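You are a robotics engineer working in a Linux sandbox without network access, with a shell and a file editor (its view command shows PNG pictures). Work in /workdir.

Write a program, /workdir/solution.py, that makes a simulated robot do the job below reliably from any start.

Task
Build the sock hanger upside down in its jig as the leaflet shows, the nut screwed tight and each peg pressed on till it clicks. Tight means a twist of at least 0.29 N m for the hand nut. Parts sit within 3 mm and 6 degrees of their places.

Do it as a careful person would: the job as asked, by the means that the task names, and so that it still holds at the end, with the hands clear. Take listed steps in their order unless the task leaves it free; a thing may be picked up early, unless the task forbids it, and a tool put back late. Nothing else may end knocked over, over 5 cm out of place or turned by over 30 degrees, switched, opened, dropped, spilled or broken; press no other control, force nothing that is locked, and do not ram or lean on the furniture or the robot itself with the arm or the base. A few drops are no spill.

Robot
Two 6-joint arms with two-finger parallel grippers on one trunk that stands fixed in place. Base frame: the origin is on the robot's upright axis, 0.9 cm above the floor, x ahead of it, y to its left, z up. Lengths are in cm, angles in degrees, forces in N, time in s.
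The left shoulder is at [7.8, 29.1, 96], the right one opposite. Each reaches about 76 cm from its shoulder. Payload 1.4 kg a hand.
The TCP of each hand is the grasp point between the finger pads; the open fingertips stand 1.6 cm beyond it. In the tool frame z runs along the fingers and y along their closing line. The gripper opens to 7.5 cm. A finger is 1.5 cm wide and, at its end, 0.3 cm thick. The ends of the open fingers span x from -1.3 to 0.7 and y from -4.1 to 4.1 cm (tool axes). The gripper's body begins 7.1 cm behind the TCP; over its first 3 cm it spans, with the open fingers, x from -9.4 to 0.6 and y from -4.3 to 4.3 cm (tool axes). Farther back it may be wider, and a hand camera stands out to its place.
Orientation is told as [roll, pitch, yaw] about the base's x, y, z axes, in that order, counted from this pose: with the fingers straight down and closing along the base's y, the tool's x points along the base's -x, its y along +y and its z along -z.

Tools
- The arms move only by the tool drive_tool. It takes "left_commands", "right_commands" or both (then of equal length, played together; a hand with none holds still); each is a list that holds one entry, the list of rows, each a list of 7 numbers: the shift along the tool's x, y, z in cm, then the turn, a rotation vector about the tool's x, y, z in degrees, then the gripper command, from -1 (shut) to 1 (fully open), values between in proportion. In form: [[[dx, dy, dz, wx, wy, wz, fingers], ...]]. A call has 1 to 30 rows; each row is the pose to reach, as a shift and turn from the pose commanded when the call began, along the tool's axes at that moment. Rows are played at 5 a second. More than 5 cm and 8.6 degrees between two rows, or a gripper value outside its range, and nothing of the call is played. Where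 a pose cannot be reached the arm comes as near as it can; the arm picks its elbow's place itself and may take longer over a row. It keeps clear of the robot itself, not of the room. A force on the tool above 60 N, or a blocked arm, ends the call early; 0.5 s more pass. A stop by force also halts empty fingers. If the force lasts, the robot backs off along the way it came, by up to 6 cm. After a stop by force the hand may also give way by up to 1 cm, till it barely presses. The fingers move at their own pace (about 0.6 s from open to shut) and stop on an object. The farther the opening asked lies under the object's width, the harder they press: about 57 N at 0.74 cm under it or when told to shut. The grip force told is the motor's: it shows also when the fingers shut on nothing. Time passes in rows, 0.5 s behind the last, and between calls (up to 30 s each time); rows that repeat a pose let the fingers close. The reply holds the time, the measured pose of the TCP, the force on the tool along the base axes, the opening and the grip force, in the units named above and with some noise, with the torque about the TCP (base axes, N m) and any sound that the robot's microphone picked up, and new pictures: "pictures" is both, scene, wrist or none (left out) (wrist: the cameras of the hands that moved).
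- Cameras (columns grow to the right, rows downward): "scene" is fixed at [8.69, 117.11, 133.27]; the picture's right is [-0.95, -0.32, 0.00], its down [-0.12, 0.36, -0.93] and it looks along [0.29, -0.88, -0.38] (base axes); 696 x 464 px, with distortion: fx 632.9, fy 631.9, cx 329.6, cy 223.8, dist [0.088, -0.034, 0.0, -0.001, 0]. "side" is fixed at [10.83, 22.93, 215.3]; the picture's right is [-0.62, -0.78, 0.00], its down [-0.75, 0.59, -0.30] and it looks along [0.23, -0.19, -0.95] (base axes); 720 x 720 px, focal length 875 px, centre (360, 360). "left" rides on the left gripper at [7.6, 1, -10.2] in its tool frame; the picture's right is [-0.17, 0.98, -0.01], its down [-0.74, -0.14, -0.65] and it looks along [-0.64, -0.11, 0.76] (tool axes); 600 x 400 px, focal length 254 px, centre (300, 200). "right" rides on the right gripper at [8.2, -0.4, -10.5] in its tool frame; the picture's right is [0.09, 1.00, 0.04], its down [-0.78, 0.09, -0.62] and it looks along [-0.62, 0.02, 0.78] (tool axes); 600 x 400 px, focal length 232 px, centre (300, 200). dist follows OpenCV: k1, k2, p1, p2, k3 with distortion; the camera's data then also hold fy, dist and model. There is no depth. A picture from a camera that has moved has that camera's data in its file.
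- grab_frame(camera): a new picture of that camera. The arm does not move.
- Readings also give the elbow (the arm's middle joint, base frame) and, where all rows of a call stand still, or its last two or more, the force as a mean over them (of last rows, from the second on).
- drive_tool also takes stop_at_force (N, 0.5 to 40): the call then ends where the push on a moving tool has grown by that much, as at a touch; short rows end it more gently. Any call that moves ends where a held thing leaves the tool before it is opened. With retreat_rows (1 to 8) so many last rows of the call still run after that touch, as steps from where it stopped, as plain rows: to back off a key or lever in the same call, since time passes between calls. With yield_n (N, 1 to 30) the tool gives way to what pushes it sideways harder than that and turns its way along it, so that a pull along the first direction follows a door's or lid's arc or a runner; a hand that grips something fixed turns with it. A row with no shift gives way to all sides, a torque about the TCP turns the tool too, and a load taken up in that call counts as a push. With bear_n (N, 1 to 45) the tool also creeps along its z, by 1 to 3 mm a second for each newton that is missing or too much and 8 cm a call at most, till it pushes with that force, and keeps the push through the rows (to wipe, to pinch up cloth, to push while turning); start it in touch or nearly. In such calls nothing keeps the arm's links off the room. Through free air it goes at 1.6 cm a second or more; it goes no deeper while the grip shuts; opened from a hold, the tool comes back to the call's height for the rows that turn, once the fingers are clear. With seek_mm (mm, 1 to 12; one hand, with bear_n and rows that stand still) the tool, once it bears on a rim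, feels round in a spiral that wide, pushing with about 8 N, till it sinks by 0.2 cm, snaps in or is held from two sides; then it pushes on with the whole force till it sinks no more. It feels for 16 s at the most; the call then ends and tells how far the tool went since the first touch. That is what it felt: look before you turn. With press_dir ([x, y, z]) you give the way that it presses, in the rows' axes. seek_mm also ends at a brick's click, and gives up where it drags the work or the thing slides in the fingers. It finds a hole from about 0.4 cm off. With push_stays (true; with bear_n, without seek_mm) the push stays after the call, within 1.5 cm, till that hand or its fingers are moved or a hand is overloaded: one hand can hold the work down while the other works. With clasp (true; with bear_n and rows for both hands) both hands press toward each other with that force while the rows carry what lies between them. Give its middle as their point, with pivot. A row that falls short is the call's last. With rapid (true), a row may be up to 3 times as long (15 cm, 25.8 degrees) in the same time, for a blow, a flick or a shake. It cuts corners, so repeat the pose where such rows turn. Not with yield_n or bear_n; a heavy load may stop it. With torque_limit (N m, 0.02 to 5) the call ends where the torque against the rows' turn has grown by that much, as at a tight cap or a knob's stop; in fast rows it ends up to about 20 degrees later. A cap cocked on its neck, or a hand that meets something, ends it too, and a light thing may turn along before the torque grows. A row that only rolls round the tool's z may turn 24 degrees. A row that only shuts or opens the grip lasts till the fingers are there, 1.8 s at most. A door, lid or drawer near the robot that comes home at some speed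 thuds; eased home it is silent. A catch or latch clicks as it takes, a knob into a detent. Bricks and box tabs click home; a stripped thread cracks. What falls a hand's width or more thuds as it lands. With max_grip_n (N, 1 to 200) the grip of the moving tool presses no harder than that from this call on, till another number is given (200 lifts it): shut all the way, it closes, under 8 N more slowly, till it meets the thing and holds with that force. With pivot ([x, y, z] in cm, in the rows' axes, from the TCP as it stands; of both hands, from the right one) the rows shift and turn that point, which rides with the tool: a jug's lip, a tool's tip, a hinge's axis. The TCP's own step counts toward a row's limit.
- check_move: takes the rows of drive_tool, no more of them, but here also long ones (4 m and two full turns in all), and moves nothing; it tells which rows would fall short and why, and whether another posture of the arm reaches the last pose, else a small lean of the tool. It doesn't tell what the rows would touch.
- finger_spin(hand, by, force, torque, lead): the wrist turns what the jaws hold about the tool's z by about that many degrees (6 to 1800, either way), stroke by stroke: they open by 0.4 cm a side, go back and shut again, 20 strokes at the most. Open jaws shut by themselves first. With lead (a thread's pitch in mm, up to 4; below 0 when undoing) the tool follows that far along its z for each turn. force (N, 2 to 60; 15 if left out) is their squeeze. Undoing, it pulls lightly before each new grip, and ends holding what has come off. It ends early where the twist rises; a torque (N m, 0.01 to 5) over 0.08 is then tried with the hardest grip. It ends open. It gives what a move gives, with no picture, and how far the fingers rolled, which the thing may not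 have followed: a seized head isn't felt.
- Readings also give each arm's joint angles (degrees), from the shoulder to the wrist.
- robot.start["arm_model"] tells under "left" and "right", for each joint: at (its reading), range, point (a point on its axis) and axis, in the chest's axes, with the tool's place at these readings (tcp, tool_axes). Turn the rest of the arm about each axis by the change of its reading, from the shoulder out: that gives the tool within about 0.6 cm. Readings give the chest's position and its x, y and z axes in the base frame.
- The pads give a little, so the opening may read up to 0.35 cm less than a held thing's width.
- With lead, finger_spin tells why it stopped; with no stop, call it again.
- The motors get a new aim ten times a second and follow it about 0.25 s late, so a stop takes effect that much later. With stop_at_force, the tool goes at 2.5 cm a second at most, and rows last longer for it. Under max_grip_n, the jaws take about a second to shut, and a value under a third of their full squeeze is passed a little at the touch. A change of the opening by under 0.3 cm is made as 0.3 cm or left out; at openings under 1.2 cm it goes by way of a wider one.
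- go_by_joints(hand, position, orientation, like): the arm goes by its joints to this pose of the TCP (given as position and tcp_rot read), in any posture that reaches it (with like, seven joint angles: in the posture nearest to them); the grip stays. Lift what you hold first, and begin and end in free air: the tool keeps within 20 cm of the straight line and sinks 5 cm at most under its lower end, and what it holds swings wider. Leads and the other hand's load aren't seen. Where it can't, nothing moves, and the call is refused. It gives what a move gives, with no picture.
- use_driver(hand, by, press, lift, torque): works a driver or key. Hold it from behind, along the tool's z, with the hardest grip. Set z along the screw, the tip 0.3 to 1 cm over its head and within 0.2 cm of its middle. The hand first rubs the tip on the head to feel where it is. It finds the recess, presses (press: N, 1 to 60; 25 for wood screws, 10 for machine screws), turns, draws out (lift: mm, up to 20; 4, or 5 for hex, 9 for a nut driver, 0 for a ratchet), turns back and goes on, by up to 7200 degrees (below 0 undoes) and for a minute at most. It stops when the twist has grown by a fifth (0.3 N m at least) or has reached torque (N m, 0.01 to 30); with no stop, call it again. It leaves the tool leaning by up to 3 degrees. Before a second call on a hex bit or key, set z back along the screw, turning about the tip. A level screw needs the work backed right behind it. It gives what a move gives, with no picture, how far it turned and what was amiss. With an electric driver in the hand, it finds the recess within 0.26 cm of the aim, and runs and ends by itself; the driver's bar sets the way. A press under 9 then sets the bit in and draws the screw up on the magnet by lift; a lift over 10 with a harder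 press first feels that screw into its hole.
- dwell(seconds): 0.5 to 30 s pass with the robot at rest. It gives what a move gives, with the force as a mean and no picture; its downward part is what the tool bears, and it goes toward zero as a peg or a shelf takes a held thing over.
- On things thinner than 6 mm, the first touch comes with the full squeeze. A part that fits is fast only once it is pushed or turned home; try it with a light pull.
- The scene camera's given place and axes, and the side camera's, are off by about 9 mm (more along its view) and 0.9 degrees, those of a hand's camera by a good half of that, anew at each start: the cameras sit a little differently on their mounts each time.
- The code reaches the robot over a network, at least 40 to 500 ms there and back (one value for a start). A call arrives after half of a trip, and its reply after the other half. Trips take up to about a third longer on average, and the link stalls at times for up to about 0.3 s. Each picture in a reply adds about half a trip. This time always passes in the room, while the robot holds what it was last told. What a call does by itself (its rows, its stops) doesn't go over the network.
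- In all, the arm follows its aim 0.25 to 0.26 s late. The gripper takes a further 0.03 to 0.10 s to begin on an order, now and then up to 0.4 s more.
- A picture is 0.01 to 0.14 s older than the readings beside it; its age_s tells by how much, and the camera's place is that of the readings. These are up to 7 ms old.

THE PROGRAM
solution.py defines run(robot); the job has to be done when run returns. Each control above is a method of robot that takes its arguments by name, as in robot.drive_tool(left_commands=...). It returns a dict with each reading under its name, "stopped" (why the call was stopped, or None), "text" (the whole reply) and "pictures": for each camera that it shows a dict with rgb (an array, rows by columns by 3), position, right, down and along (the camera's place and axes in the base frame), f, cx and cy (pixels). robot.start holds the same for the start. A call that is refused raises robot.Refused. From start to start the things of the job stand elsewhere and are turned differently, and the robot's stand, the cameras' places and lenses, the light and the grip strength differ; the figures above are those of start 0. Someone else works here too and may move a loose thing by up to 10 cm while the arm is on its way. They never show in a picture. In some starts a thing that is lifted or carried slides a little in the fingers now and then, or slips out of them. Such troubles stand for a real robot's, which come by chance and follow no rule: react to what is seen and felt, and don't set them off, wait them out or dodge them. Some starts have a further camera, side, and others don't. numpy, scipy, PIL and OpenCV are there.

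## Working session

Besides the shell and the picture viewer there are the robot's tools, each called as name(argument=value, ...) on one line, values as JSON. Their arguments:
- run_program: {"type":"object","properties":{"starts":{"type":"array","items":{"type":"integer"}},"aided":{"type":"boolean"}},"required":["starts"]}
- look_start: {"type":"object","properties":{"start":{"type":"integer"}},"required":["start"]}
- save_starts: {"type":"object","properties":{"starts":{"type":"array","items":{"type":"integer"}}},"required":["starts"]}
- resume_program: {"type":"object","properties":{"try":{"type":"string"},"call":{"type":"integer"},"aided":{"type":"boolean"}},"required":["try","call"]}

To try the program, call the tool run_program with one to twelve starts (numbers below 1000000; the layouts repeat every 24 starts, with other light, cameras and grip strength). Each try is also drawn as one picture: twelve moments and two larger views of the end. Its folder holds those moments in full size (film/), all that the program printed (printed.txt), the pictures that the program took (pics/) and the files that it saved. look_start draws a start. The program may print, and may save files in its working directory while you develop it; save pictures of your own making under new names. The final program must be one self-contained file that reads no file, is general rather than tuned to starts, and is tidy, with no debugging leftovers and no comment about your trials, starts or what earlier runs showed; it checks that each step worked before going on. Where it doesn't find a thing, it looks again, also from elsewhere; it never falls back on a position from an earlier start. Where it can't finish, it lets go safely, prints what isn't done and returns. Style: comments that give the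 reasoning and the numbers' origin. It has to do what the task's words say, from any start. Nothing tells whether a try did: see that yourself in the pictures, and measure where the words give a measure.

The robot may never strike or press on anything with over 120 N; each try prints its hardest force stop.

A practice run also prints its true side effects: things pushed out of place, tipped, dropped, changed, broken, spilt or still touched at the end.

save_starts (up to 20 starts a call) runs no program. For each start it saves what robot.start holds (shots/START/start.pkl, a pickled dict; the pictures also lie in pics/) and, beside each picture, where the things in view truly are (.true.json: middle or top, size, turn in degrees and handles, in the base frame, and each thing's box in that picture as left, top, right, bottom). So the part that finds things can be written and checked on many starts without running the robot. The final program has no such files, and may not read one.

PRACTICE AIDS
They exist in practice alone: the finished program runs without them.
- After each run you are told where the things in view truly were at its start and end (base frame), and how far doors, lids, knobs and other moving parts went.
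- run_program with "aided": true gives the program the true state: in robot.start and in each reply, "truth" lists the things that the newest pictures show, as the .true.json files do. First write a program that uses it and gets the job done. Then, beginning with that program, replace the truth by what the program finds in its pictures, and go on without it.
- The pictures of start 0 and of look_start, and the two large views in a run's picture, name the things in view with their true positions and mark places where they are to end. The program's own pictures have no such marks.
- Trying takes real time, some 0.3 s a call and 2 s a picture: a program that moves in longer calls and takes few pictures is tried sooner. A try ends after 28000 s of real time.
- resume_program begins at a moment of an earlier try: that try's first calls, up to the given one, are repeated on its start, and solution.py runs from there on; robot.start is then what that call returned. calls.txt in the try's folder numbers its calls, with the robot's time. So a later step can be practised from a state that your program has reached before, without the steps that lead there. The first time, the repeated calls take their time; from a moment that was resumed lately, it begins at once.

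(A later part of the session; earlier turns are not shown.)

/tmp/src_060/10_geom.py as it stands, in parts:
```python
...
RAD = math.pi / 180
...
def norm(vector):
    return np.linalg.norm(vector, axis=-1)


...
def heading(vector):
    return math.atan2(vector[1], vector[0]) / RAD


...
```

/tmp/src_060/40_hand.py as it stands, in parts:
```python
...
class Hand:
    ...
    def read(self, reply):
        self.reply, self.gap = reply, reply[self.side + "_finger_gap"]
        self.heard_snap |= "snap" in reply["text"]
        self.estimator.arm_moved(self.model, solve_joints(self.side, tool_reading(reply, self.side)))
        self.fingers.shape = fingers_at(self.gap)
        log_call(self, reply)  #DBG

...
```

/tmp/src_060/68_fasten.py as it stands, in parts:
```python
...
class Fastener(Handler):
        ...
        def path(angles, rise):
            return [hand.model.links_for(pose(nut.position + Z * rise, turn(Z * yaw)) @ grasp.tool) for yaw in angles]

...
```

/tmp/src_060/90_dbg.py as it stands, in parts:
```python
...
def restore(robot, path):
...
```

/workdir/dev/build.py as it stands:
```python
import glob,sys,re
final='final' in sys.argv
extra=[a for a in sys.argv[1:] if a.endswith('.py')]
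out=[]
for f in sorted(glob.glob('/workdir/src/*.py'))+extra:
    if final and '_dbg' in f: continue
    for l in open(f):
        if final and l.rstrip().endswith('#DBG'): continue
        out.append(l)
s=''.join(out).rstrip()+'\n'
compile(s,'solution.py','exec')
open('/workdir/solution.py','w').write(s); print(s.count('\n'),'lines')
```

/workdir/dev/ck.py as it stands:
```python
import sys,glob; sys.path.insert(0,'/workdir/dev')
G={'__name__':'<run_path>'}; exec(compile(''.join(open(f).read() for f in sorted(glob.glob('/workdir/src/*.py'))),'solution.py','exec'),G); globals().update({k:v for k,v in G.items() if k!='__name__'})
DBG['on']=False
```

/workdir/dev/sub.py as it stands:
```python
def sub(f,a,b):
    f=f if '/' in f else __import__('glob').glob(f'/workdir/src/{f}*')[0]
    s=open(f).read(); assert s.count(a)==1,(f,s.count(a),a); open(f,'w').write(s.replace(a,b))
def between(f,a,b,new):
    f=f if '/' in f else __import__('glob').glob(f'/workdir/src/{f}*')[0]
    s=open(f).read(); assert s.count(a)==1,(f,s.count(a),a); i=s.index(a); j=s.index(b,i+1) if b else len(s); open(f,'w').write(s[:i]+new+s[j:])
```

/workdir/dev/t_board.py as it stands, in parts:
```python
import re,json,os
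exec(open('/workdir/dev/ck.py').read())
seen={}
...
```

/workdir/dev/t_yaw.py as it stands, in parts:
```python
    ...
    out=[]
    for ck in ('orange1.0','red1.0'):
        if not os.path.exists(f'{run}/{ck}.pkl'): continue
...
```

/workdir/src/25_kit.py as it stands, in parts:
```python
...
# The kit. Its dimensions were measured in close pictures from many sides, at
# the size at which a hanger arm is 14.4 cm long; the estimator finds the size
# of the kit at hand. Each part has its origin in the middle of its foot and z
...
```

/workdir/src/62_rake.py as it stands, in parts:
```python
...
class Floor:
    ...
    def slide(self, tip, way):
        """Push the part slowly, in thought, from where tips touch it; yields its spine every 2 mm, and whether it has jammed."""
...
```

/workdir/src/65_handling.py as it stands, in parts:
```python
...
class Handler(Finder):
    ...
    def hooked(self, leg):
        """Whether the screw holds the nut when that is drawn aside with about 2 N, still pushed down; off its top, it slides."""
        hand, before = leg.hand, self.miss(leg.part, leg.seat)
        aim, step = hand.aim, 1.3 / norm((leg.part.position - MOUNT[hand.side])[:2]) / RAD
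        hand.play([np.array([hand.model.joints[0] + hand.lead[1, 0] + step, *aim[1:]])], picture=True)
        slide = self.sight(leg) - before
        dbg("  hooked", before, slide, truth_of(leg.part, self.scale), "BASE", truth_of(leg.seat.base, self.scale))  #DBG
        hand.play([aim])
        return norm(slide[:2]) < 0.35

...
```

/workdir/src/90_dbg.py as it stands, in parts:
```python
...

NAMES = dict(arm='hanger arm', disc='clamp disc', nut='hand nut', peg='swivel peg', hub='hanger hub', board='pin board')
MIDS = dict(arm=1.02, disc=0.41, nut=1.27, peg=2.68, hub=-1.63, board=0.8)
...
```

```bash
cd /workdir; python - <<'E'
exec(open('/workdir/dev/sub.py').read())
sub('65','hand.aim, 1.3 / norm','hand.aim, 1.5 / norm'); sub('65','return norm(slide[:2]) < 0.35','return norm(slide[:2]) < 0.25  # the hub has less play than that in its jig')
E
cat > dev/t_off.py <<'E'
import re,os
exec(open('/workdir/dev/ck.py').read())
for d in sorted(glob.glob('runs/04[89]_*')+glob.glob('runs/05[12]_*')):
    row=[]
    for group in (('teal4.0','orange1.0','dark0.5'),('dark1.0','yellow0.5','yellow1.0'),('blue4.0','red0.5','red1.0')):
        got=None
        for n in group:
            if not os.path.exists(f'{d}/{n}.pkl'): continue
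            W,*_=restore(None,f'{d}/{n}.pkl'); T=max((h.reply for h in W.hands),key=lambda r:r['clock']).get('truth') or []
            arms=[t for t in T if t['name']=='hanger arm']; hub=[t for t in T if t['name']=='hanger hub']
            if hub and arms and (not got or len(arms)>=len(got)):
                h=hub[0]; got=[]
                for a in sorted(arms,key=lambda a:heading(np.subtract(a['centre'],h['centre']))):
                    v=np.subtract(a['centre'],h['centre'])[:2]; got.append('%+.0f'%(((heading(v)-h['yaw'])%90-45)*RAD*norm(v)*10))
        row.append(' '.join(got or ['?']).ljust(12))
    print(d[5:],' | '.join(row))
E
python dev/t_off.py
```

```text
048_start30 -1 +1 +1 +1  | +1 +0 +2 +0  | +3 +1 +3 +3 
048_start39 +0 -0 +3 +1  | -2 -1 -2 -0  | -1 +3 +2 -0 
048_start53 +0 +0 +0 +2  | -1 +1 +1 +1  | -1 +1 +0 +0 
048_start54 -1 -0 -1 -1  | +1 +1 -1 -0  | ?           
048_start55 -0 -0 -2 +1  | -1 -0 -1 +1  | +1 -0 -1 +1 
048_start56 -0 -1 -0 -0  | +1 -1 -1 +1  | +0 +0 -1 -0 
048_start57 +87 +0 -0 -2 | +89 -1 +0 -3 | ?           
048_start58 -1 -2 -2 -0  | -2 -1 -1 -2  | -2 -0 -2 -1 
049_start57 -1 -0 -1 +0  | -0 -1 +0 -1  | +1 -0 +2 -2 
049_start59 +1 -1 +1 +0  | -1 -1 -2 -2  | -1 +1 -0 -2 
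049_start60 -0 -0 -2 +0  | -2 -1 -2 -1  | -0 +1 -2 +0 
049_start61 ?            | ?            | ?           
049_start62 -0 -2 -3 -2  | -1 -1 -1 -1  | ?           
049_start63 +2 +1 +3 +1  | -3 -2 -0 +0  | -0 +0 -1 -1 
049_start64 -2 +2 +2 +1  | -0 -1 -3 +0  | -2 -0 -2 +0 
049_start65 +3 +3 +2 +1  | +4 +3 +0 -1  | +3 +2 -1 +0 
049_start66 -0 +1 +1 +1  | +1 +1 -2 -1  | -0 +3 +3 +3 
049_start67 -0 +2 -0 +1  | -2 -2 -0 -1  | -2 -2 -0 -2 
051_start61 +0 -2 +1 -1  | +1 -1 -3 -1  | -1 -0 -2 -1 
051_start62 -0 +1 -0 +1  | -1 +2 -0 +1  | -3 +2 -1 -1 
051_start65 +0 +1 -2 -1  | -1 -1 -2 -1  | +0 +2 -2 +0 
051_start66 +0 +0 +1 +1  | -1 -0 -1 -1  | ?           
051_start72 +1 -0 +0 +1  | +1 -2 -0 -0  | +0 -2 -0 -0 
051_start73 -2 -3 -3 -1  | +0 -1 -2 -0  | -0 -1 -1 -1 
051_start74 -0 +0 +2 +1  | -3 -2 -2 -2  | -1 +2 +1 +0 
051_start75 -1 +1 +0 -0  | -1 -3 -1 +0  | -2 -0 -0 -1 
052_start66 -1 +1 +1 +1  | +1 -1 -1 +1  | -0 -3 -2 -1 
052_start76 -3 -2 -3 -3  | -2 -2 -2 -1  | -0 +0 -1 -0 
052_start77 +0 -2 -1 +0  | -3 -3 -2 -1  | -3 -2 -0 -2 
052_start78 -1 -0 +1 -0  | +1 -0 -1 -1  | +3 +1 +1 +1 
052_start79 -1 -1 -0 -2  | -0 -1 -1 -0  | -2 -2 -2 -2 
052_start80 -2 -2 -3 -1  | -1 -2 -4 -2  | -0 -2 -3 -2 
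052_start81 +2 +0 -1 +1  | +0 -2 -2 +1  | +2 +2 -2 +3 
052_start82 +1 +1 -1 +1  | +1 +0 -1 -0  | +2 +3 -1 +0 
052_start83 -2 +1 +3 +1  | -3 -2 -2 -3  | -2 -1 -0 -2 
052_start84 -1 +1 +1 -0  | -2 -1 -2 -2  | -2 -2 -2 -2 
```

```bash
cd /workdir && python dev/build.py final && python dev/unused.py; wc -l solution.py; python -c "import ast;ast.parse(open('solution.py').read())"; diff /tmp/final_062.py solution.py | head -200
```

```text
2810 lines
once: ['run']
shows_pins {'found'}
attrs never read set()
undefined set()
longest [134, 135, 135, 135, 135, 136, 136, 138, 138, 143, 144, 149] 24
2810 solution.py
285a286,287
> BOARD = [box(-8.15, 8.15, -8.15, 8.15, 0, PLATE)] + [stud(PLATE, x, y, 0.7, 0.245) for x in (-5.48, 0, 5.48) for y in (-5.48, 0, 5.48)]
> UPTURNED_BOARD = Shape([solid * (1, -1, -1) + Z * (PLATE + 0.7) for solid in BOARD], 0.47)
295,296c297
<     "board": Shape([box(-8.15, 8.15, -8.15, 8.15, 0, PLATE)]
<                    + [stud(PLATE, x, y, 0.7, 0.245) for x in (-5.48, 0, 5.48) for y in (-5.48, 0, 5.48)], 0.47),
---
>     "board": Shape(BOARD, 0.47),
1300a1302
>         self.looks_left = 0  # for searching, in the job's present step
1333a1336,1337
>         if kind == "board" and not self.shows_pins([views[index] for index in np.argsort(worth)[-3:]], thing, slack):
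>             thing.shape = UPTURNED_BOARD
1343a1348,1358
>     def shows_pins(self, views, board, slack):
>         """Whether the board has dark specks where its pins should be, and none between them."""
>         pins, specks = np.array([solid.mean((0, 1)) for solid in BOARD[1:]]) * self.scale, ([], [])
>         for hand, picture in views:
>             self.recall(hand, picture)
>             frame, patch = self.fit(hand, picture, board, slack).pose, np.ones((7, 7))
>             dark = cv2.dilate(cv2.morphologyEx(picture.rgb[..., 0], cv2.MORPH_BLACKHAT, patch), patch)
>             for found, points in zip(specks, (pins, pins * (0.5, 0.5, 1))):
>                 found += filter(None, seen_from_above(picture, (dark + 1) * ~picture.hidden, apply(frame, points)[None])[0])
>         return not all(specks) or np.median(specks[0]) - np.median(specks[1]) > 15  # of 255: pins give 30 to 90, grain under 10
> 
1559c1574
<             if len(self.loose(material)) >= count or not left.any():
---
>             if len(self.loose(material)) >= count or not left.any() or not self.looks_left:
1560a1576
>             self.looks_left -= 1
2343c2359
<             if max(top, level) - miss[2] > 0.22 and norm(miss[:2]) < 0.5 and (leg.part.kind == "nut" or self.lower(leg)):
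---
>             if max(top, level) - miss[2] > 0.22 and norm(miss[:2]) < 0.5 and (self.hooked if leg.part.kind == "nut" else self.lower)(leg):
2345a2362,2370
>     def hooked(self, leg):
>         """Whether the screw holds the nut when that is drawn aside with about 2 N, still pushed down; off its top, it slides."""
>         hand, before = leg.hand, self.miss(leg.part, leg.seat)
>         aim, step = hand.aim, 1.5 / norm((leg.part.position - MOUNT[hand.side])[:2]) / RAD
>         hand.play([np.array([hand.model.joints[0] + hand.lead[1, 0] + step, *aim[1:]])], picture=True)
>         slide = self.sight(leg) - before
>         hand.play([aim])
>         return norm(slide[:2]) < 0.25  # the hub has less play than that in its jig
> 
2743c2768
<         setback = None
---
>         setback, self.looks_left = None, 120
```

```bash
cd /workdir && cp solution.py /tmp/final_066.py && rm -rf /tmp/src_066 && cp -r src /tmp/src_066 && grep -n "open(\|pickle\|imwrite\|truth\|DEBUG\|dbg" solution.py | head; df -h /workdir | tail -1
```

```text
/dev/vda        252G   21G   61G  26% /
```

run_program(starts=[134,68,69,70,71,99,100,101,102,103])

```text
start 134: the program ran to its end; ended at 1679 s after 962 calls; force stops 0; side effects: none; picture: runs/066_start134/film.png
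truly, at the start (base frame, cm): hanger arm middle [50.3, 15.5, 75.1], turned -133.0 degrees; hanger arm middle [65.2, 22.5, 75.1], turned 101.0 degrees; hanger arm middle [50.7, 34.6, 75.1], turned -19.0 degrees; hanger arm middle [30.6, 29.7, 75.1], turned -106.0 degrees; clamp disc middle [36.9, 21.4, 74.4], turned 124.0 degrees; swivel peg middle [27.5, -33.5, 75.6], turned 102.0 degrees; swivel peg middle [21.7, -31.3, 74.7], turned 82.0 degrees; swivel peg middle [19.3, -34.7, 74.7], turned -98.0 degrees; swivel peg middle [50.0, -5.2, 75.7], turned 4.0 degrees; swivel peg middle [29.8, -46.1, 74.7], turned 47.0 degrees; swivel peg middle [40.3, -17.0, 75.7], turned -10.0 degrees; swivel peg middle [20.4, -19.1, 74.7], turned 130.0 degrees; swivel peg middle [21.4, 0.4, 74.7], turned -111.0 degrees; hand nut middle [52.8, -19.3, 75.3], turned 47.0 degrees; swivel peg middle [43.4, -21.2, 74.7], turned -172.0 degrees; hanger hub middle [40.4, -3.7, 80.1], turned -101.0 degrees
truly, at the end (base frame, cm): hanger arm middle [35.3, 3.9, 83.0], turned 124.0 degrees; hanger arm middle [32.7, -8.6, 82.9], turned -149.0 degrees; hanger arm middle [47.9, 1.3, 83.0], turned 34.0 degrees; hanger arm middle [45.7, -11.1, 83.0], turned -53.0 degrees; clamp disc middle [40.3, -3.7, 83.5], turned 119.0 degrees; swivel peg middle [47.3, 0.9, 85.8], turned -176.0 degrees; swivel peg middle [27.4, -11.8, 85.8], turned -58.0 degrees; swivel peg middle [33.3, -8.2, 85.8], turned -112.0 degrees; swivel peg middle [49.3, -16.0, 85.8], turned 171.0 degrees; swivel peg middle [45.2, -10.5, 85.8], turned -134.0 degrees; swivel peg middle [53.0, 4.8, 85.8], turned -102.0 degrees; swivel peg middle [35.8, 3.2, 85.8], turned -160.0 degrees; swivel peg middle [31.9, 8.9, 85.8], turned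 -138.0 degrees; hand nut middle [40.3, -3.7, 85.2], turned -156.0 degrees; swivel peg middle [40.3, -3.7, 88.4], turned 136.0 degrees; pin board middle [31.8, -31.0, 74.8], turned -101.0 degrees
The sock hanger is built: the nut is tight and every peg is home.

start 68: the program ran to its end; ended at 1609 s after 988 calls; force stops 1, the hardest at 60 N; side effects: none; picture: runs/066_start68/film.png
truly, at the start (base frame, cm): hanger arm middle [43.9, 23.0, 74.5], turned -104.0 degrees; hanger arm middle [43.5, 37.7, 74.5], turned 142.0 degrees; hanger arm middle [53.2, 15.9, 74.5], turned -170.0 degrees; hanger arm middle [66.4, 29.1, 74.5], turned -2.0 degrees; clamp disc middle [67.8, 16.5, 73.9], turned -2.0 degrees; swivel peg middle [57.1, -39.9, 74.2], turned -69.0 degrees; swivel peg middle [33.8, -12.7, 74.2], turned 74.0 degrees; swivel peg middle [33.4, -37.9, 74.6], turned -120.0 degrees; swivel peg middle [65.0, -9.7, 74.2], turned -150.0 degrees; swivel peg middle [46.4, -11.3, 75.1], turned -169.0 degrees; swivel peg middle [47.4, -25.8, 74.2], turned -80.0 degrees; swivel peg middle [49.0, -32.4, 74.2], turned 54.0 degrees; swivel peg middle [56.6, -17.4, 74.2], turned 129.0 degrees; hand nut middle [50.4, -19.3, 74.7], turned -119.0 degrees; swivel peg middle [42.4, -32.4, 75.0], turned -34.0 degrees; pin board middle [36.3, -28.7, 74.3], turned -97.0 degrees
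truly, at the end (base frame, cm): hanger arm middle [44.0, -6.5, 82.1], turned -143.0 degrees; hanger arm middle [58.1, 3.9, 82.1], turned 36.0 degrees; hanger arm middle [45.8, 5.8, 82.1], turned 127.0 degrees; hanger arm middle [56.5, -8.2, 82.1], turned -52.0 degrees; clamp disc middle [51.0, -1.2, 82.6], turned 50.0 degrees; swivel peg middle [44.6, -6.1, 84.8], turned -174.0 degrees; swivel peg middle [39.4, -10.1, 84.8], turned -127.0 degrees; swivel peg middle [46.2, 5.2, 84.8], turned -172.0 degrees; swivel peg middle [42.2, 10.5, 84.9], turned -22.0 degrees; swivel peg middle [57.5, 3.5, 84.8], turned -173.0 degrees; swivel peg middle [62.9, 7.4, 84.8], turned 172.0 degrees; swivel peg middle [56.0, -7.6, 84.8], turned -142.0 degrees; swivel peg middle [60.1, -12.8, 84.9], turned -97.0 degrees; hand nut middle [51.1, -1.2, 84.3], turned 104.0 degrees; swivel peg middle [51.1, -1.2, 87.3], turned -126.0 degrees; pin board middle [36.2, -28.1, 74.3], turned -98.0 degrees
The sock hanger is built: the nut is tight and every peg is home.

start 69: the program ran to its end; ended at 3170 s after 1106 calls; force stops 0; side effects: none; picture: runs/066_start69/film.png
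truly, at the start (base frame, cm): hanger arm middle [34.0, 13.3, 74.9], turned 66.0 degrees; hanger arm middle [24.8, -7.2, 74.9], turned -99.0 degrees; hanger arm middle [37.1, 7.8, 74.9], turned -100.0 degrees; hanger arm middle [59.2, 0.6, 74.9], turned 16.0 degrees; clamp disc middle [47.0, 1.1, 74.3], turned -174.0 degrees; swivel peg middle [31.0, -29.3, 75.5], turned -94.0 degrees; swivel peg middle [41.4, -36.9, 74.6], turned -101.0 degrees; swivel peg middle [18.5, -17.8, 74.6], turned -161.0 degrees; swivel peg middle [18.9, -32.3, 74.6], turned -12.0 degrees; swivel peg middle [53.4, -32.5, 74.6], turned -159.0 degrees; swivel peg middle [38.3, -29.2, 75.5], turned 155.0 degrees; swivel peg middle [44.9, -57.7, 74.6], turned 179.0 degrees; swivel peg middle [54.2, -10.3, 74.6], turned -96.0 degrees; hand nut middle [45.6, -20.7, 76.1], turned 73.0 degrees; swivel peg middle [50.2, -37.9, 74.6], turned -18.0 degrees; hanger hub middle [37.0, -18.9, 79.8], turned -100.0 degrees
truly, at the end (base frame, cm): hanger arm middle [42.1, -26.2, 82.5], turned -55.0 degrees; hanger arm middle [32.0, -11.5, 82.5], turned 124.0 degrees; hanger arm middle [29.7, -24.0, 82.5], turned -145.0 degrees; hanger arm middle [44.4, -13.8, 82.5], turned 36.0 degrees; clamp disc middle [37.1, -18.9, 83.0], turned -87.0 degrees; swivel peg middle [43.7, -14.2, 85.3], turned 95.0 degrees; swivel peg middle [41.4, -36.9, 74.6], turned -101.0 degrees; swivel peg middle [16.6, -19.0, 74.5], turned -145.0 degrees; swivel peg middle [16.5, -40.6, 74.6], turned -67.0 degrees; swivel peg middle [30.4, -23.6, 85.4], turned -88.0 degrees; swivel peg middle [47.5, -44.4, 74.6], turned 149.0 degrees; swivel peg middle [41.6, -25.6, 85.4], turned -101.0 degrees; swivel peg middle [54.2,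 -10.3, 74.6], turned -96.0 degrees; hand nut middle [37.0, -18.9, 84.8], turned 170.0 degrees; swivel peg middle [50.2, -37.9, 74.6], turned -18.0 degrees; pin board middle [31.1, -47.7, 74.6], turned -132.0 degrees
Stopped (no yellow peg is in sight and in reach). Not fixed in place: 1 yellow peg(s), 4 blue peg(s), 1 red peg(s).

start 70: the program ran to its end; ended at 1550 s after 785 calls; force stops 0; side effects: none; picture: runs/066_start70/film.png
truly, at the start (base frame, cm): hanger arm middle [53.9, 12.9, 76.0], turned 104.0 degrees; hanger arm middle [32.7, 7.6, 76.0], turned -91.0 degrees; hanger arm middle [27.5, 5.9, 76.0], turned -94.0 degrees; hanger arm middle [45.0, 3.3, 76.0], turned -95.0 degrees; clamp disc middle [55.5, -5.2, 75.4], turned 42.0 degrees; swivel peg middle [34.4, -9.4, 76.7], turned -94.0 degrees; swivel peg middle [21.5, -55.3, 75.7], turned -42.0 degrees; swivel peg middle [17.9, -54.6, 75.7], turned -41.0 degrees; swivel peg middle [20.3, -6.5, 75.7], turned 157.0 degrees; swivel peg middle [28.4, -59.5, 75.7], turned 18.0 degrees; swivel peg middle [46.2, -17.8, 76.7], turned -133.0 degrees; swivel peg middle [20.9, -17.6, 75.7], turned -115.0 degrees; swivel peg middle [52.1, -31.9, 76.2], turned -106.0 degrees; hand nut middle [41.8, -34.3, 76.3], turned -94.0 degrees; swivel peg middle [29.0, -19.7, 76.7], turned 121.0 degrees; hanger hub middle [37.9, -18.2, 81.0], turned -96.0 degrees
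truly, at the end (base frame, cm): hanger arm middle [45.0, -12.4, 83.9], turned 39.0 degrees; hanger arm middle [43.8, -25.1, 83.9], turned -49.0 degrees; hanger arm middle [30.9, -23.9, 83.9], turned -141.0 degrees; hanger arm middle [32.0, -11.2, 83.9], turned 131.0 degrees; clamp disc middle [37.9, -18.2, 84.4], turned 63.0 degrees; swivel peg middle [44.4, -12.9, 86.7], turned 102.0 degrees; swivel peg middle [47.8, -29.7, 86.8], turned -153.0 degrees; swivel peg middle [43.3, -24.5, 86.8], turned -140.0 degrees; swivel peg middle [28.0, -6.6, 86.8], turned 54.0 degrees; swivel peg middle [31.5, -23.4, 86.8], turned -127.0 degrees; swivel peg middle [49.8, -8.5, 86.8], turned 176.0 degrees; swivel peg middle [32.5, -11.8, 86.7], turned 99.0 degrees; swivel peg middle [26.1, -27.7, 86.8], turned -172.0 degrees; hand nut middle [37.9, -18.1, 86.2], turned 102.0 degrees; swivel peg middle [38.0, -18.2, 89.3], turned -96.0 degrees; pin board middle [30.1, -43.6, 75.8], turned -94.0 degrees
The sock hanger is built: the nut is tight and every peg is home.

start 71: the program ran to its end; ended at 1901 s after 1158 calls; force stops 0; side effects: none; picture: runs/066_start71/film.png
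truly, at the start (base frame, cm): hanger arm middle [33.3, 7.5, 74.3], turned -118.0 degrees; hanger arm middle [42.5, 9.1, 74.3], turned -86.0 degrees; hanger arm middle [47.8, 6.0, 74.3], turned -94.0 degrees; hanger arm middle [59.5, 9.8, 74.3], turned 20.0 degrees; clamp disc middle [58.6, -4.2, 73.7], turned -57.0 degrees; swivel peg middle [37.4, -54.5, 74.9], turned -30.0 degrees; swivel peg middle [32.1, -38.1, 74.4], turned 53.0 degrees; swivel peg middle [38.0, -62.6, 74.0], turned 33.0 degrees; swivel peg middle [65.7, -27.5, 74.0], turned -120.0 degrees; swivel peg middle [36.2, -41.2, 74.8], turned -93.0 degrees; swivel peg middle [18.2, -52.9, 74.0], turned -45.0 degrees; swivel peg middle [51.9, -21.1, 75.0], turned -94.0 degrees; swivel peg middle [34.7, -18.7, 75.0], turned -115.0 degrees; hand nut middle [43.7, -38.0, 74.5], turned -154.0 degrees; swivel peg middle [22.9, -35.3, 74.0], turned 121.0 degrees; hanger hub middle [43.7, -22.1, 79.3], turned -104.0 degrees
truly, at the end (base frame, cm): hanger arm middle [35.7, -26.5, 82.1], turned -152.0 degrees; hanger arm middle [39.1, -14.2, 82.1], turned 120.0 degrees; hanger arm middle [51.7, -17.6, 82.1], turned 28.0 degrees; hanger arm middle [48.2, -30.1, 82.1], turned -62.0 degrees; clamp disc middle [43.7, -22.0, 82.6], turned -1.0 degrees; swivel peg middle [39.5, -14.9, 85.0], turned 166.0 degrees; swivel peg middle [36.1, -8.9, 85.0], turned 179.0 degrees; swivel peg middle [36.4, -26.2, 85.0], turned -91.0 degrees; swivel peg middle [30.4, -29.4, 85.0], turned -125.0 degrees; swivel peg middle [47.8, -29.4, 85.0], turned -146.0 degrees; swivel peg middle [51.0, -35.4, 85.0], turned 179.0 degrees; swivel peg middle [51.0, -18.0, 85.0], turned -175.0 degrees; swivel peg middle [57.0, -14.7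, 85.0], turned 138.0 degrees; hand nut middle [43.7, -22.1, 84.4], turned -165.0 degrees; swivel peg middle [43.7, -22.1, 87.5], turned -104.0 degrees; pin board middle [32.6, -49.3, 74.1], turned -108.0 degrees
The sock hanger is built: the nut is tight and every peg is home.

start 99: the program ran to its end; ended at 1757 s after 930 calls; force stops 0; side effects: none; picture: runs/066_start99/film.png
truly, at the start (base frame, cm): hanger arm middle [31.9, 18.2, 75.6], turned -89.0 degrees; hanger arm middle [41.1, 18.1, 75.6], turned 93.0 degrees; hanger arm middle [27.2, 2.9, 75.6], turned -84.0 degrees; hanger arm middle [38.6, 3.4, 75.6], turned 167.0 degrees; clamp disc middle [61.9, 6.8, 75.0], turned 38.0 degrees; swivel peg middle [38.9, -26.1, 75.8], turned -82.0 degrees; swivel peg middle [58.3, -43.1, 75.3], turned 177.0 degrees; swivel peg middle [51.2, -35.9, 75.6], turned 51.0 degrees; swivel peg middle [64.5, -17.0, 75.3], turned 169.0 degrees; swivel peg middle [63.9, -12.8, 75.3], turned 7.0 degrees; swivel peg middle [52.9, -52.0, 75.3], turned -111.0 degrees; swivel peg middle [29.8, -27.2, 75.3], turned 75.0 degrees; swivel peg middle [36.2, -32.9, 76.2], turned -38.0 degrees; hand nut middle [66.4, -32.4, 75.9], turned 64.0 degrees; swivel peg middle [32.6, -37.6, 75.3], turned 168.0 degrees; hanger hub middle [45.4, -12.1, 80.4], turned -87.0 degrees
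truly, at the end (base frame, cm): hanger arm middle [39.5, -18.4, 83.1], turned -134.0 degrees; hanger arm middle [51.9, -17.8, 83.1], turned -41.0 degrees; hanger arm middle [38.9, -6.3, 83.1], turned 139.0 degrees; hanger arm middle [51.1, -5.8, 83.1], turned 49.0 degrees; clamp disc middle [45.5, -12.1, 83.5], turned -7.0 degrees; swivel peg middle [50.6, -6.3, 85.8], turned -161.0 degrees; swivel peg middle [35.6, -22.6, 85.8], turned -89.0 degrees; swivel peg middle [39.5, -6.8, 85.8], turned 108.0 degrees; swivel peg middle [34.6, -2.6, 85.8], turned 108.0 degrees; swivel peg middle [51.3, -17.3, 85.8], turned 126.0 degrees; swivel peg middle [54.9, -1.4, 85.8], turned 170.0 degrees; swivel peg middle [40.0, -17.9, 85.8], turned 170.0 degrees; swivel peg middle [56.2, -21.5, 85.8], turned -159.0 degrees; hand nut middle [45.4, -12.1, 85.2], turned 26.0 degrees; swivel peg middle [45.4, -12.2, 88.1], turned -175.0 degrees; pin board middle [41.1, -40.5, 75.4], turned -94.0 degrees
The sock hanger is built: the nut is tight and every peg is home.

start 100: the program ran to its end; ended at 1371 s after 709 calls; force stops 0; side effects: none; picture: runs/066_start100/film.png
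truly, at the start (base frame, cm): hanger arm middle [25.7, 30.4, 74.4], turned -103.0 degrees; hanger arm middle [42.5, 24.8, 74.4], turned -11.0 degrees; hanger arm middle [38.4, 35.5, 74.4], turned 171.0 degrees; hanger arm middle [38.4, 16.6, 74.4], turned 161.0 degrees; clamp disc middle [62.1, 25.4, 73.8], turned -113.0 degrees; swivel peg middle [35.0, -17.7, 74.1], turned -108.0 degrees; swivel peg middle [30.2, -37.1, 74.1], turned -123.0 degrees; swivel peg middle [49.2, -3.7, 75.0], turned -72.0 degrees; swivel peg middle [22.0, -1.2, 74.1], turned 80.0 degrees; swivel peg middle [49.1, -16.9, 74.9], turned 96.0 degrees; swivel peg middle [33.2, -38.6, 74.1], turned 114.0 degrees; swivel peg middle [42.2, -23.3, 74.9], turned 171.0 degrees; swivel peg middle [34.4, -23.4, 74.1], turned -83.0 degrees; hand nut middle [30.8, -1.0, 75.6], turned 59.0 degrees; swivel peg middle [49.4, 17.3, 74.1], turned -168.0 degrees; hanger hub middle [40.0, 0.8, 79.2], turned -93.0 degrees
truly, at the end (base frame, cm): hanger arm middle [46.4, 6.9, 81.9], turned 43.0 degrees; hanger arm middle [42.7, 23.3, 74.1], turned -17.0 degrees; hanger arm middle [45.8, -5.7, 81.9], turned -49.0 degrees; hanger arm middle [34.0, 7.4, 81.9], turned 132.0 degrees; clamp disc middle [62.1, 25.4, 73.8], turned -113.0 degrees; swivel peg middle [35.0, -17.7, 74.1], turned -108.0 degrees; swivel peg middle [30.2, -37.1, 74.1], turned -123.0 degrees; swivel peg middle [39.4, -45.5, 74.1], turned -122.0 degrees; swivel peg middle [22.0, -1.2, 74.1], turned 80.0 degrees; swivel peg middle [49.1, -16.9, 74.9], turned 96.0 degrees; swivel peg middle [33.2, -38.6, 74.1], turned 114.0 degrees; swivel peg middle [42.2, -23.3, 74.9], turned 171.0 degrees; swivel peg middle [34.4, -23.4, 74.1],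 turned -83.0 degrees; hand nut middle [48.5, -41.2, 74.6], turned 34.0 degrees; swivel peg middle [49.4, 17.3, 74.1], turned -168.0 degrees
Stopped (the fingers have missed the arm). Not fixed in place: 1 teal arm(s), 1 orange disc(s), 1 dark nut(s), 4 yellow peg(s), 4 blue peg(s), 1 red peg(s).

start 101: the program ran to its end; ended at 1578 s after 898 calls; force stops 1, the hardest at 60 N; side effects: none; picture: runs/066_start101/film.png
truly, at the start (base frame, cm): hanger arm middle [21.6, 17.2, 74.8], turned -89.0 degrees; hanger arm middle [32.6, 8.6, 74.8], turned 7.0 degrees; hanger arm middle [39.1, 17.3, 74.8], turned -62.0 degrees; hanger arm middle [32.3, 27.8, 74.8], turned -90.0 degrees; clamp disc middle [55.8, -14.6, 74.1], turned -15.0 degrees; swivel peg middle [28.1, -40.9, 75.1], turned 178.0 degrees; swivel peg middle [56.8, -20.9, 74.5], turned 29.0 degrees; swivel peg middle [42.1, -36.6, 75.4], turned -56.0 degrees; swivel peg middle [53.3, -33.5, 74.5], turned -70.0 degrees; swivel peg middle [25.8, -14.6, 75.4], turned 179.0 degrees; swivel peg middle [26.5, -8.9, 75.5], turned -97.0 degrees; swivel peg middle [31.7, -50.4, 74.5], turned -101.0 degrees; swivel peg middle [47.3, -33.6, 74.9], turned 12.0 degrees; hand nut middle [26.3, -0.3, 76.0], turned 60.0 degrees; swivel peg middle [42.8, -40.8, 75.4], turned -24.0 degrees; hanger hub middle [38.9, -7.7, 79.9], turned -91.0 degrees
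truly, at the end (base frame, cm): hanger arm middle [32.0, -13.9, 82.8], turned -139.0 degrees; hanger arm middle [45.3, -14.4, 82.8], turned -46.0 degrees; hanger arm middle [32.5, -1.0, 82.8], turned 134.0 degrees; hanger arm middle [45.6, -1.4, 82.8], turned 43.0 degrees; clamp disc middle [38.9, -7.7, 83.3], turned 12.0 degrees; swivel peg middle [33.0, -1.6, 85.7], turned -149.0 degrees; swivel peg middle [28.1, 3.5, 85.8], turned -104.0 degrees; swivel peg middle [32.6, -13.4, 85.7], turned -78.0 degrees; swivel peg middle [50.2, 2.9, 85.8], turned 179.0 degrees; swivel peg middle [45.0, -1.9, 85.7], turned 115.0 degrees; swivel peg middle [49.6, -18.9, 85.8], turned -91.0 degrees; swivel peg middle [44.7, -13.9, 85.7], turned -147.0 degrees; swivel peg middle [27.3, -18.1, 85.7], turned -65.0 degrees; hand nut middle [38.9, -7.7, 85.1], turned 100.0 degrees; swivel peg middle [38.9, -7.7, 88.3], turned 179.0 degrees; pin board middle [37.3, -36.2, 74.5], turned -92.0 degrees
The sock hanger is built: the nut is tight and every peg is home.

start 102: the program ran to its end; ended at 1845 s after 1139 calls; force stops 0; side effects: none; picture: runs/066_start102/film.png
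truly, at the start (base frame, cm): hanger arm middle [37.3, 17.1, 75.4], turned -97.0 degrees; hanger arm middle [47.2, 28.8, 75.4], turned -115.0 degrees; hanger arm middle [52.1, 17.9, 75.4], turned 179.0 degrees; hanger arm middle [61.0, 35.2, 75.4], turned -2.0 degrees; clamp disc middle [69.5, 13.8, 74.8], turned -146.0 degrees; swivel peg middle [64.5, -14.8, 75.1], turned 49.0 degrees; swivel peg middle [46.3, -19.3, 75.9], turned -97.0 degrees; swivel peg middle [59.9, -20.9, 75.1], turned 71.0 degrees; swivel peg middle [32.0, -11.8, 75.1], turned -157.0 degrees; swivel peg middle [51.5, -40.6, 75.1], turned -51.0 degrees; swivel peg middle [35.3, -12.2, 75.1], turned -120.0 degrees; swivel peg middle [41.9, -3.5, 76.0], turned 49.0 degrees; swivel peg middle [55.4, -39.2, 75.1], turned -43.0 degrees; hand nut middle [41.6, 3.7, 76.6], turned 50.0 degrees; swivel peg middle [69.0, -7.8, 75.1], turned -52.0 degrees; pin board middle [43.1, -25.9, 75.2], turned -79.0 degrees
truly, at the end (base frame, cm): hanger arm middle [44.3, -6.2, 82.9], turned -142.0 degrees; hanger arm middle [58.0, 4.3, 82.9], turned 37.0 degrees; hanger arm middle [45.9, 5.9, 82.9], turned 127.0 degrees; hanger arm middle [56.5, -7.6, 82.9], turned -51.0 degrees; clamp disc middle [51.0, -0.9, 83.3], turned -57.0 degrees; swivel peg middle [57.4, 3.9, 85.6], turned -125.0 degrees; swivel peg middle [42.4, 10.5, 85.6], turned 158.0 degrees; swivel peg middle [44.9, -5.7, 85.6], turned -168.0 degrees; swivel peg middle [62.6, 7.8, 85.6], turned 126.0 degrees; swivel peg middle [46.3, 5.3, 85.6], turned -168.0 degrees; swivel peg middle [60.2, -12.1, 85.6], turned -96.0 degrees; swivel peg middle [56.0, -7.0, 85.6], turned -95.0 degrees; swivel peg middle [39.7, -9.7, 85.6], turned -167.0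 degrees; hand nut middle [51.1, -0.9, 85.0], turned 29.0 degrees; swivel peg middle [51.1, -0.9, 88.0], turned 173.0 degrees; pin board middle [43.1, -25.9, 75.2], turned -79.0 degrees
The sock hanger is built: the nut is tight and every peg is home.

start 103: the program ran to its end; ended at 1702 s after 889 calls; force stops 0; side effects: none; picture: runs/066_start103/film.png
truly, at the start (base frame, cm): hanger arm middle [41.3, 17.7, 75.8], turned 7.0 degrees; hanger arm middle [56.3, 32.5, 75.8], turned -56.0 degrees; hanger arm middle [49.1, 36.4, 75.8], turned -81.0 degrees; hanger arm middle [41.7, 35.2, 75.8], turned 65.0 degrees; clamp disc middle [73.5, 11.3, 75.2], turned 11.0 degrees; swivel peg middle [59.2, -31.6, 75.5], turned 28.0 degrees; swivel peg middle [37.8, -13.2, 75.5], turned 173.0 degrees; swivel peg middle [33.1, -28.5, 75.5], turned 137.0 degrees; swivel peg middle [50.2, -10.0, 76.5], turned -88.0 degrees; swivel peg middle [71.5, -4.2, 75.5], turned 16.0 degrees; swivel peg middle [54.6, -16.8, 75.5], turned 66.0 degrees; swivel peg middle [55.4, -11.2, 76.5], turned -153.0 degrees; swivel peg middle [54.1, -39.0, 75.5], turned 125.0 degrees; hand nut middle [67.6, -15.7, 76.1], turned 68.0 degrees; swivel peg middle [33.3, -17.4, 75.5], turned 171.0 degrees; hanger hub middle [51.4, 0.0, 80.8], turned -93.0 degrees
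truly, at the end (base frame, cm): hanger arm middle [58.3, 5.7, 83.6], turned 39.0 degrees; hanger arm middle [44.7, -6.1, 83.6], turned -137.0 degrees; hanger arm middle [45.6, 6.8, 83.6], turned 129.0 degrees; hanger arm middle [57.5, -6.7, 83.6], turned -47.0 degrees; clamp disc middle [51.4, 0.0, 84.1], turned 16.0 degrees; swivel peg middle [46.1, 6.2, 86.4], turned 176.0 degrees; swivel peg middle [41.8, 11.5, 86.5], turned -138.0 degrees; swivel peg middle [57.7, 5.2, 86.4], turned -168.0 degrees; swivel peg middle [61.6, -11.0, 86.4], turned -168.0 degrees; swivel peg middle [45.3, -5.5, 86.4], turned 117.0 degrees; swivel peg middle [40.3, -10.1, 86.5], turned -138.0 degrees; swivel peg middle [56.9, -6.1, 86.5], turned -94.0 degrees; swivel peg middle [63.0, 9.5, 86.5], turned 177.0 degrees; hand nut middle [51.4, 0.0, 85.9], turned -4.0 degrees; swivel peg middle [51.4, 0.0, 88.9], turned -179.0 degrees
The sock hanger is built: the nut is tight and every peg is home.
```

```bash
cd /workdir; cat runs/066_start100/printed.txt | tail; ls runs/066_start100/pics | wc -l; tail -120 runs/066_start100/calls.txt | cut -c1-200
```

```text
Stopped (the fingers have missed the arm). Not fixed in place: 1 teal arm(s), 1 orange disc(s), 1 dark nut(s), 4 yellow peg(s), 4 blue peg(s), 1 red peg(s).
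494
590 1143.0 s drive_tool
591 1145.5 s drive_tool
592 1148.3 s drive_tool
593 1149.4 s drive_tool
594 1150.5 s drive_tool
595 1151.9 s drive_tool
596 1153.7 s drive_tool
597 1157.9 s drive_tool
598 1158.8 s drive_tool
599 1162.9 s drive_tool
600 1165.8 s drive_tool
601 1169.8 s drive_tool
602 1171.2 s drive_tool
603 1172.8 s drive_tool
604 1172.8 s grab_frame
605 1174.0 s drive_tool
606 1175.0 s drive_tool
607 1176.0 s drive_tool
608 1177.0 s drive_tool
609 1177.9 s drive_tool
610 1179.1 s drive_tool
611 1180.3 s drive_tool
612 1181.0 s drive_tool
613 1182.2 s drive_tool
614 1183.5 s drive_tool
615 1185.4 s drive_tool
616 1189.4 s drive_tool
617 1193.1 s drive_tool
618 1197.2 s drive_tool
619 1200.7 s drive_tool
620 1201.4 s drive_tool
621 1206.7 s drive_tool
622 1208.1 s drive_tool
623 1210.3 s drive_tool
624 1214.6 s drive_tool
625 1217.0 s drive_tool
626 1217.7 s drive_tool
627 1221.2 s drive_tool
628 1222.2 s drive_tool
629 1223.3 s drive_tool
630 1224.7 s drive_tool
631 1227.4 s drive_tool
632 1230.8 s drive_tool
633 1233.6 s drive_tool
634 1237.0 s drive_tool
635 1238.6 s drive_tool
636 1238.7 s grab_frame
637 1239.9 s drive_tool
638 1240.8 s drive_tool
639 1241.8 s drive_tool
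640 1242.8 s drive_tool
641 1243.8 s drive_tool
642 1244.9 s drive_tool
643 1246.3 s drive_tool
644 1247.1 s drive_tool
645 1248.2 s drive_tool
646 1249.6 s drive_tool
647 1251.7 s drive_tool
648 1254.6 s drive_tool
649 1258.7 s drive_tool
650 1259.7 s drive_tool
651 1263.5 s drive_tool
652 1266.5 s drive_tool
653 1270.7 s drive_tool
654 1272.7 s drive_tool
655 1273.7 s drive_tool
656 1274.6 s drive_tool
657 1275.8 s drive_tool
658 1278.7 s drive_tool
659 1282.7 s drive_tool
660 1286.5 s drive_tool
661 1291.6 s drive_tool
662 1296.3 s drive_tool
663 1297.9 s drive_tool
664 1299.3 s drive_tool
665 1299.3 s grab_frame
666 1300.6 s drive_tool
667 1301.7 s drive_tool
668 1302.9 s drive_tool
669 1303.7 s drive_tool
670 1304.8 s drive_tool
671 1306.4 s drive_tool
672 1310.1 s drive_tool
673 1313.7 s drive_tool
674 1314.4 s drive_tool
675 1319.7 s drive_tool
676 1321.0 s drive_tool
677 1323.6 s drive_tool
678 1327.9 s drive_tool
679 1330.2 s drive_tool
680 1331.0 s drive_tool
681 1334.6 s drive_tool
682 1335.4 s drive_tool
683 1337.7 s drive_tool
684 1339.1 s drive_tool
685 1339.2 s grab_frame
686 1340.4 s drive_tool
687 1341.4 s drive_tool
688 1342.4 s drive_tool
689 1343.3 s drive_tool
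690 1344.5 s drive_tool
691 1345.7 s drive_tool
692 1346.4 s drive_tool
693 1347.6 s drive_tool
694 1349.0 s drive_tool
695 1351.8 s drive_tool
696 1354.4 s drive_tool
697 1356.9 s drive_tool
698 1358.3 s drive_tool
699 1358.4 s grab_frame
700 1359.6 s drive_tool
701 1360.6 s drive_tool
702 1361.5 s drive_tool
703 1362.5 s drive_tool
704 1363.7 s drive_tool
705 1364.8 s drive_tool
706 1365.6 s drive_tool
707 1366.8 s drive_tool
708 1368.2 s drive_tool
709 1371.4 s drive_tool
```

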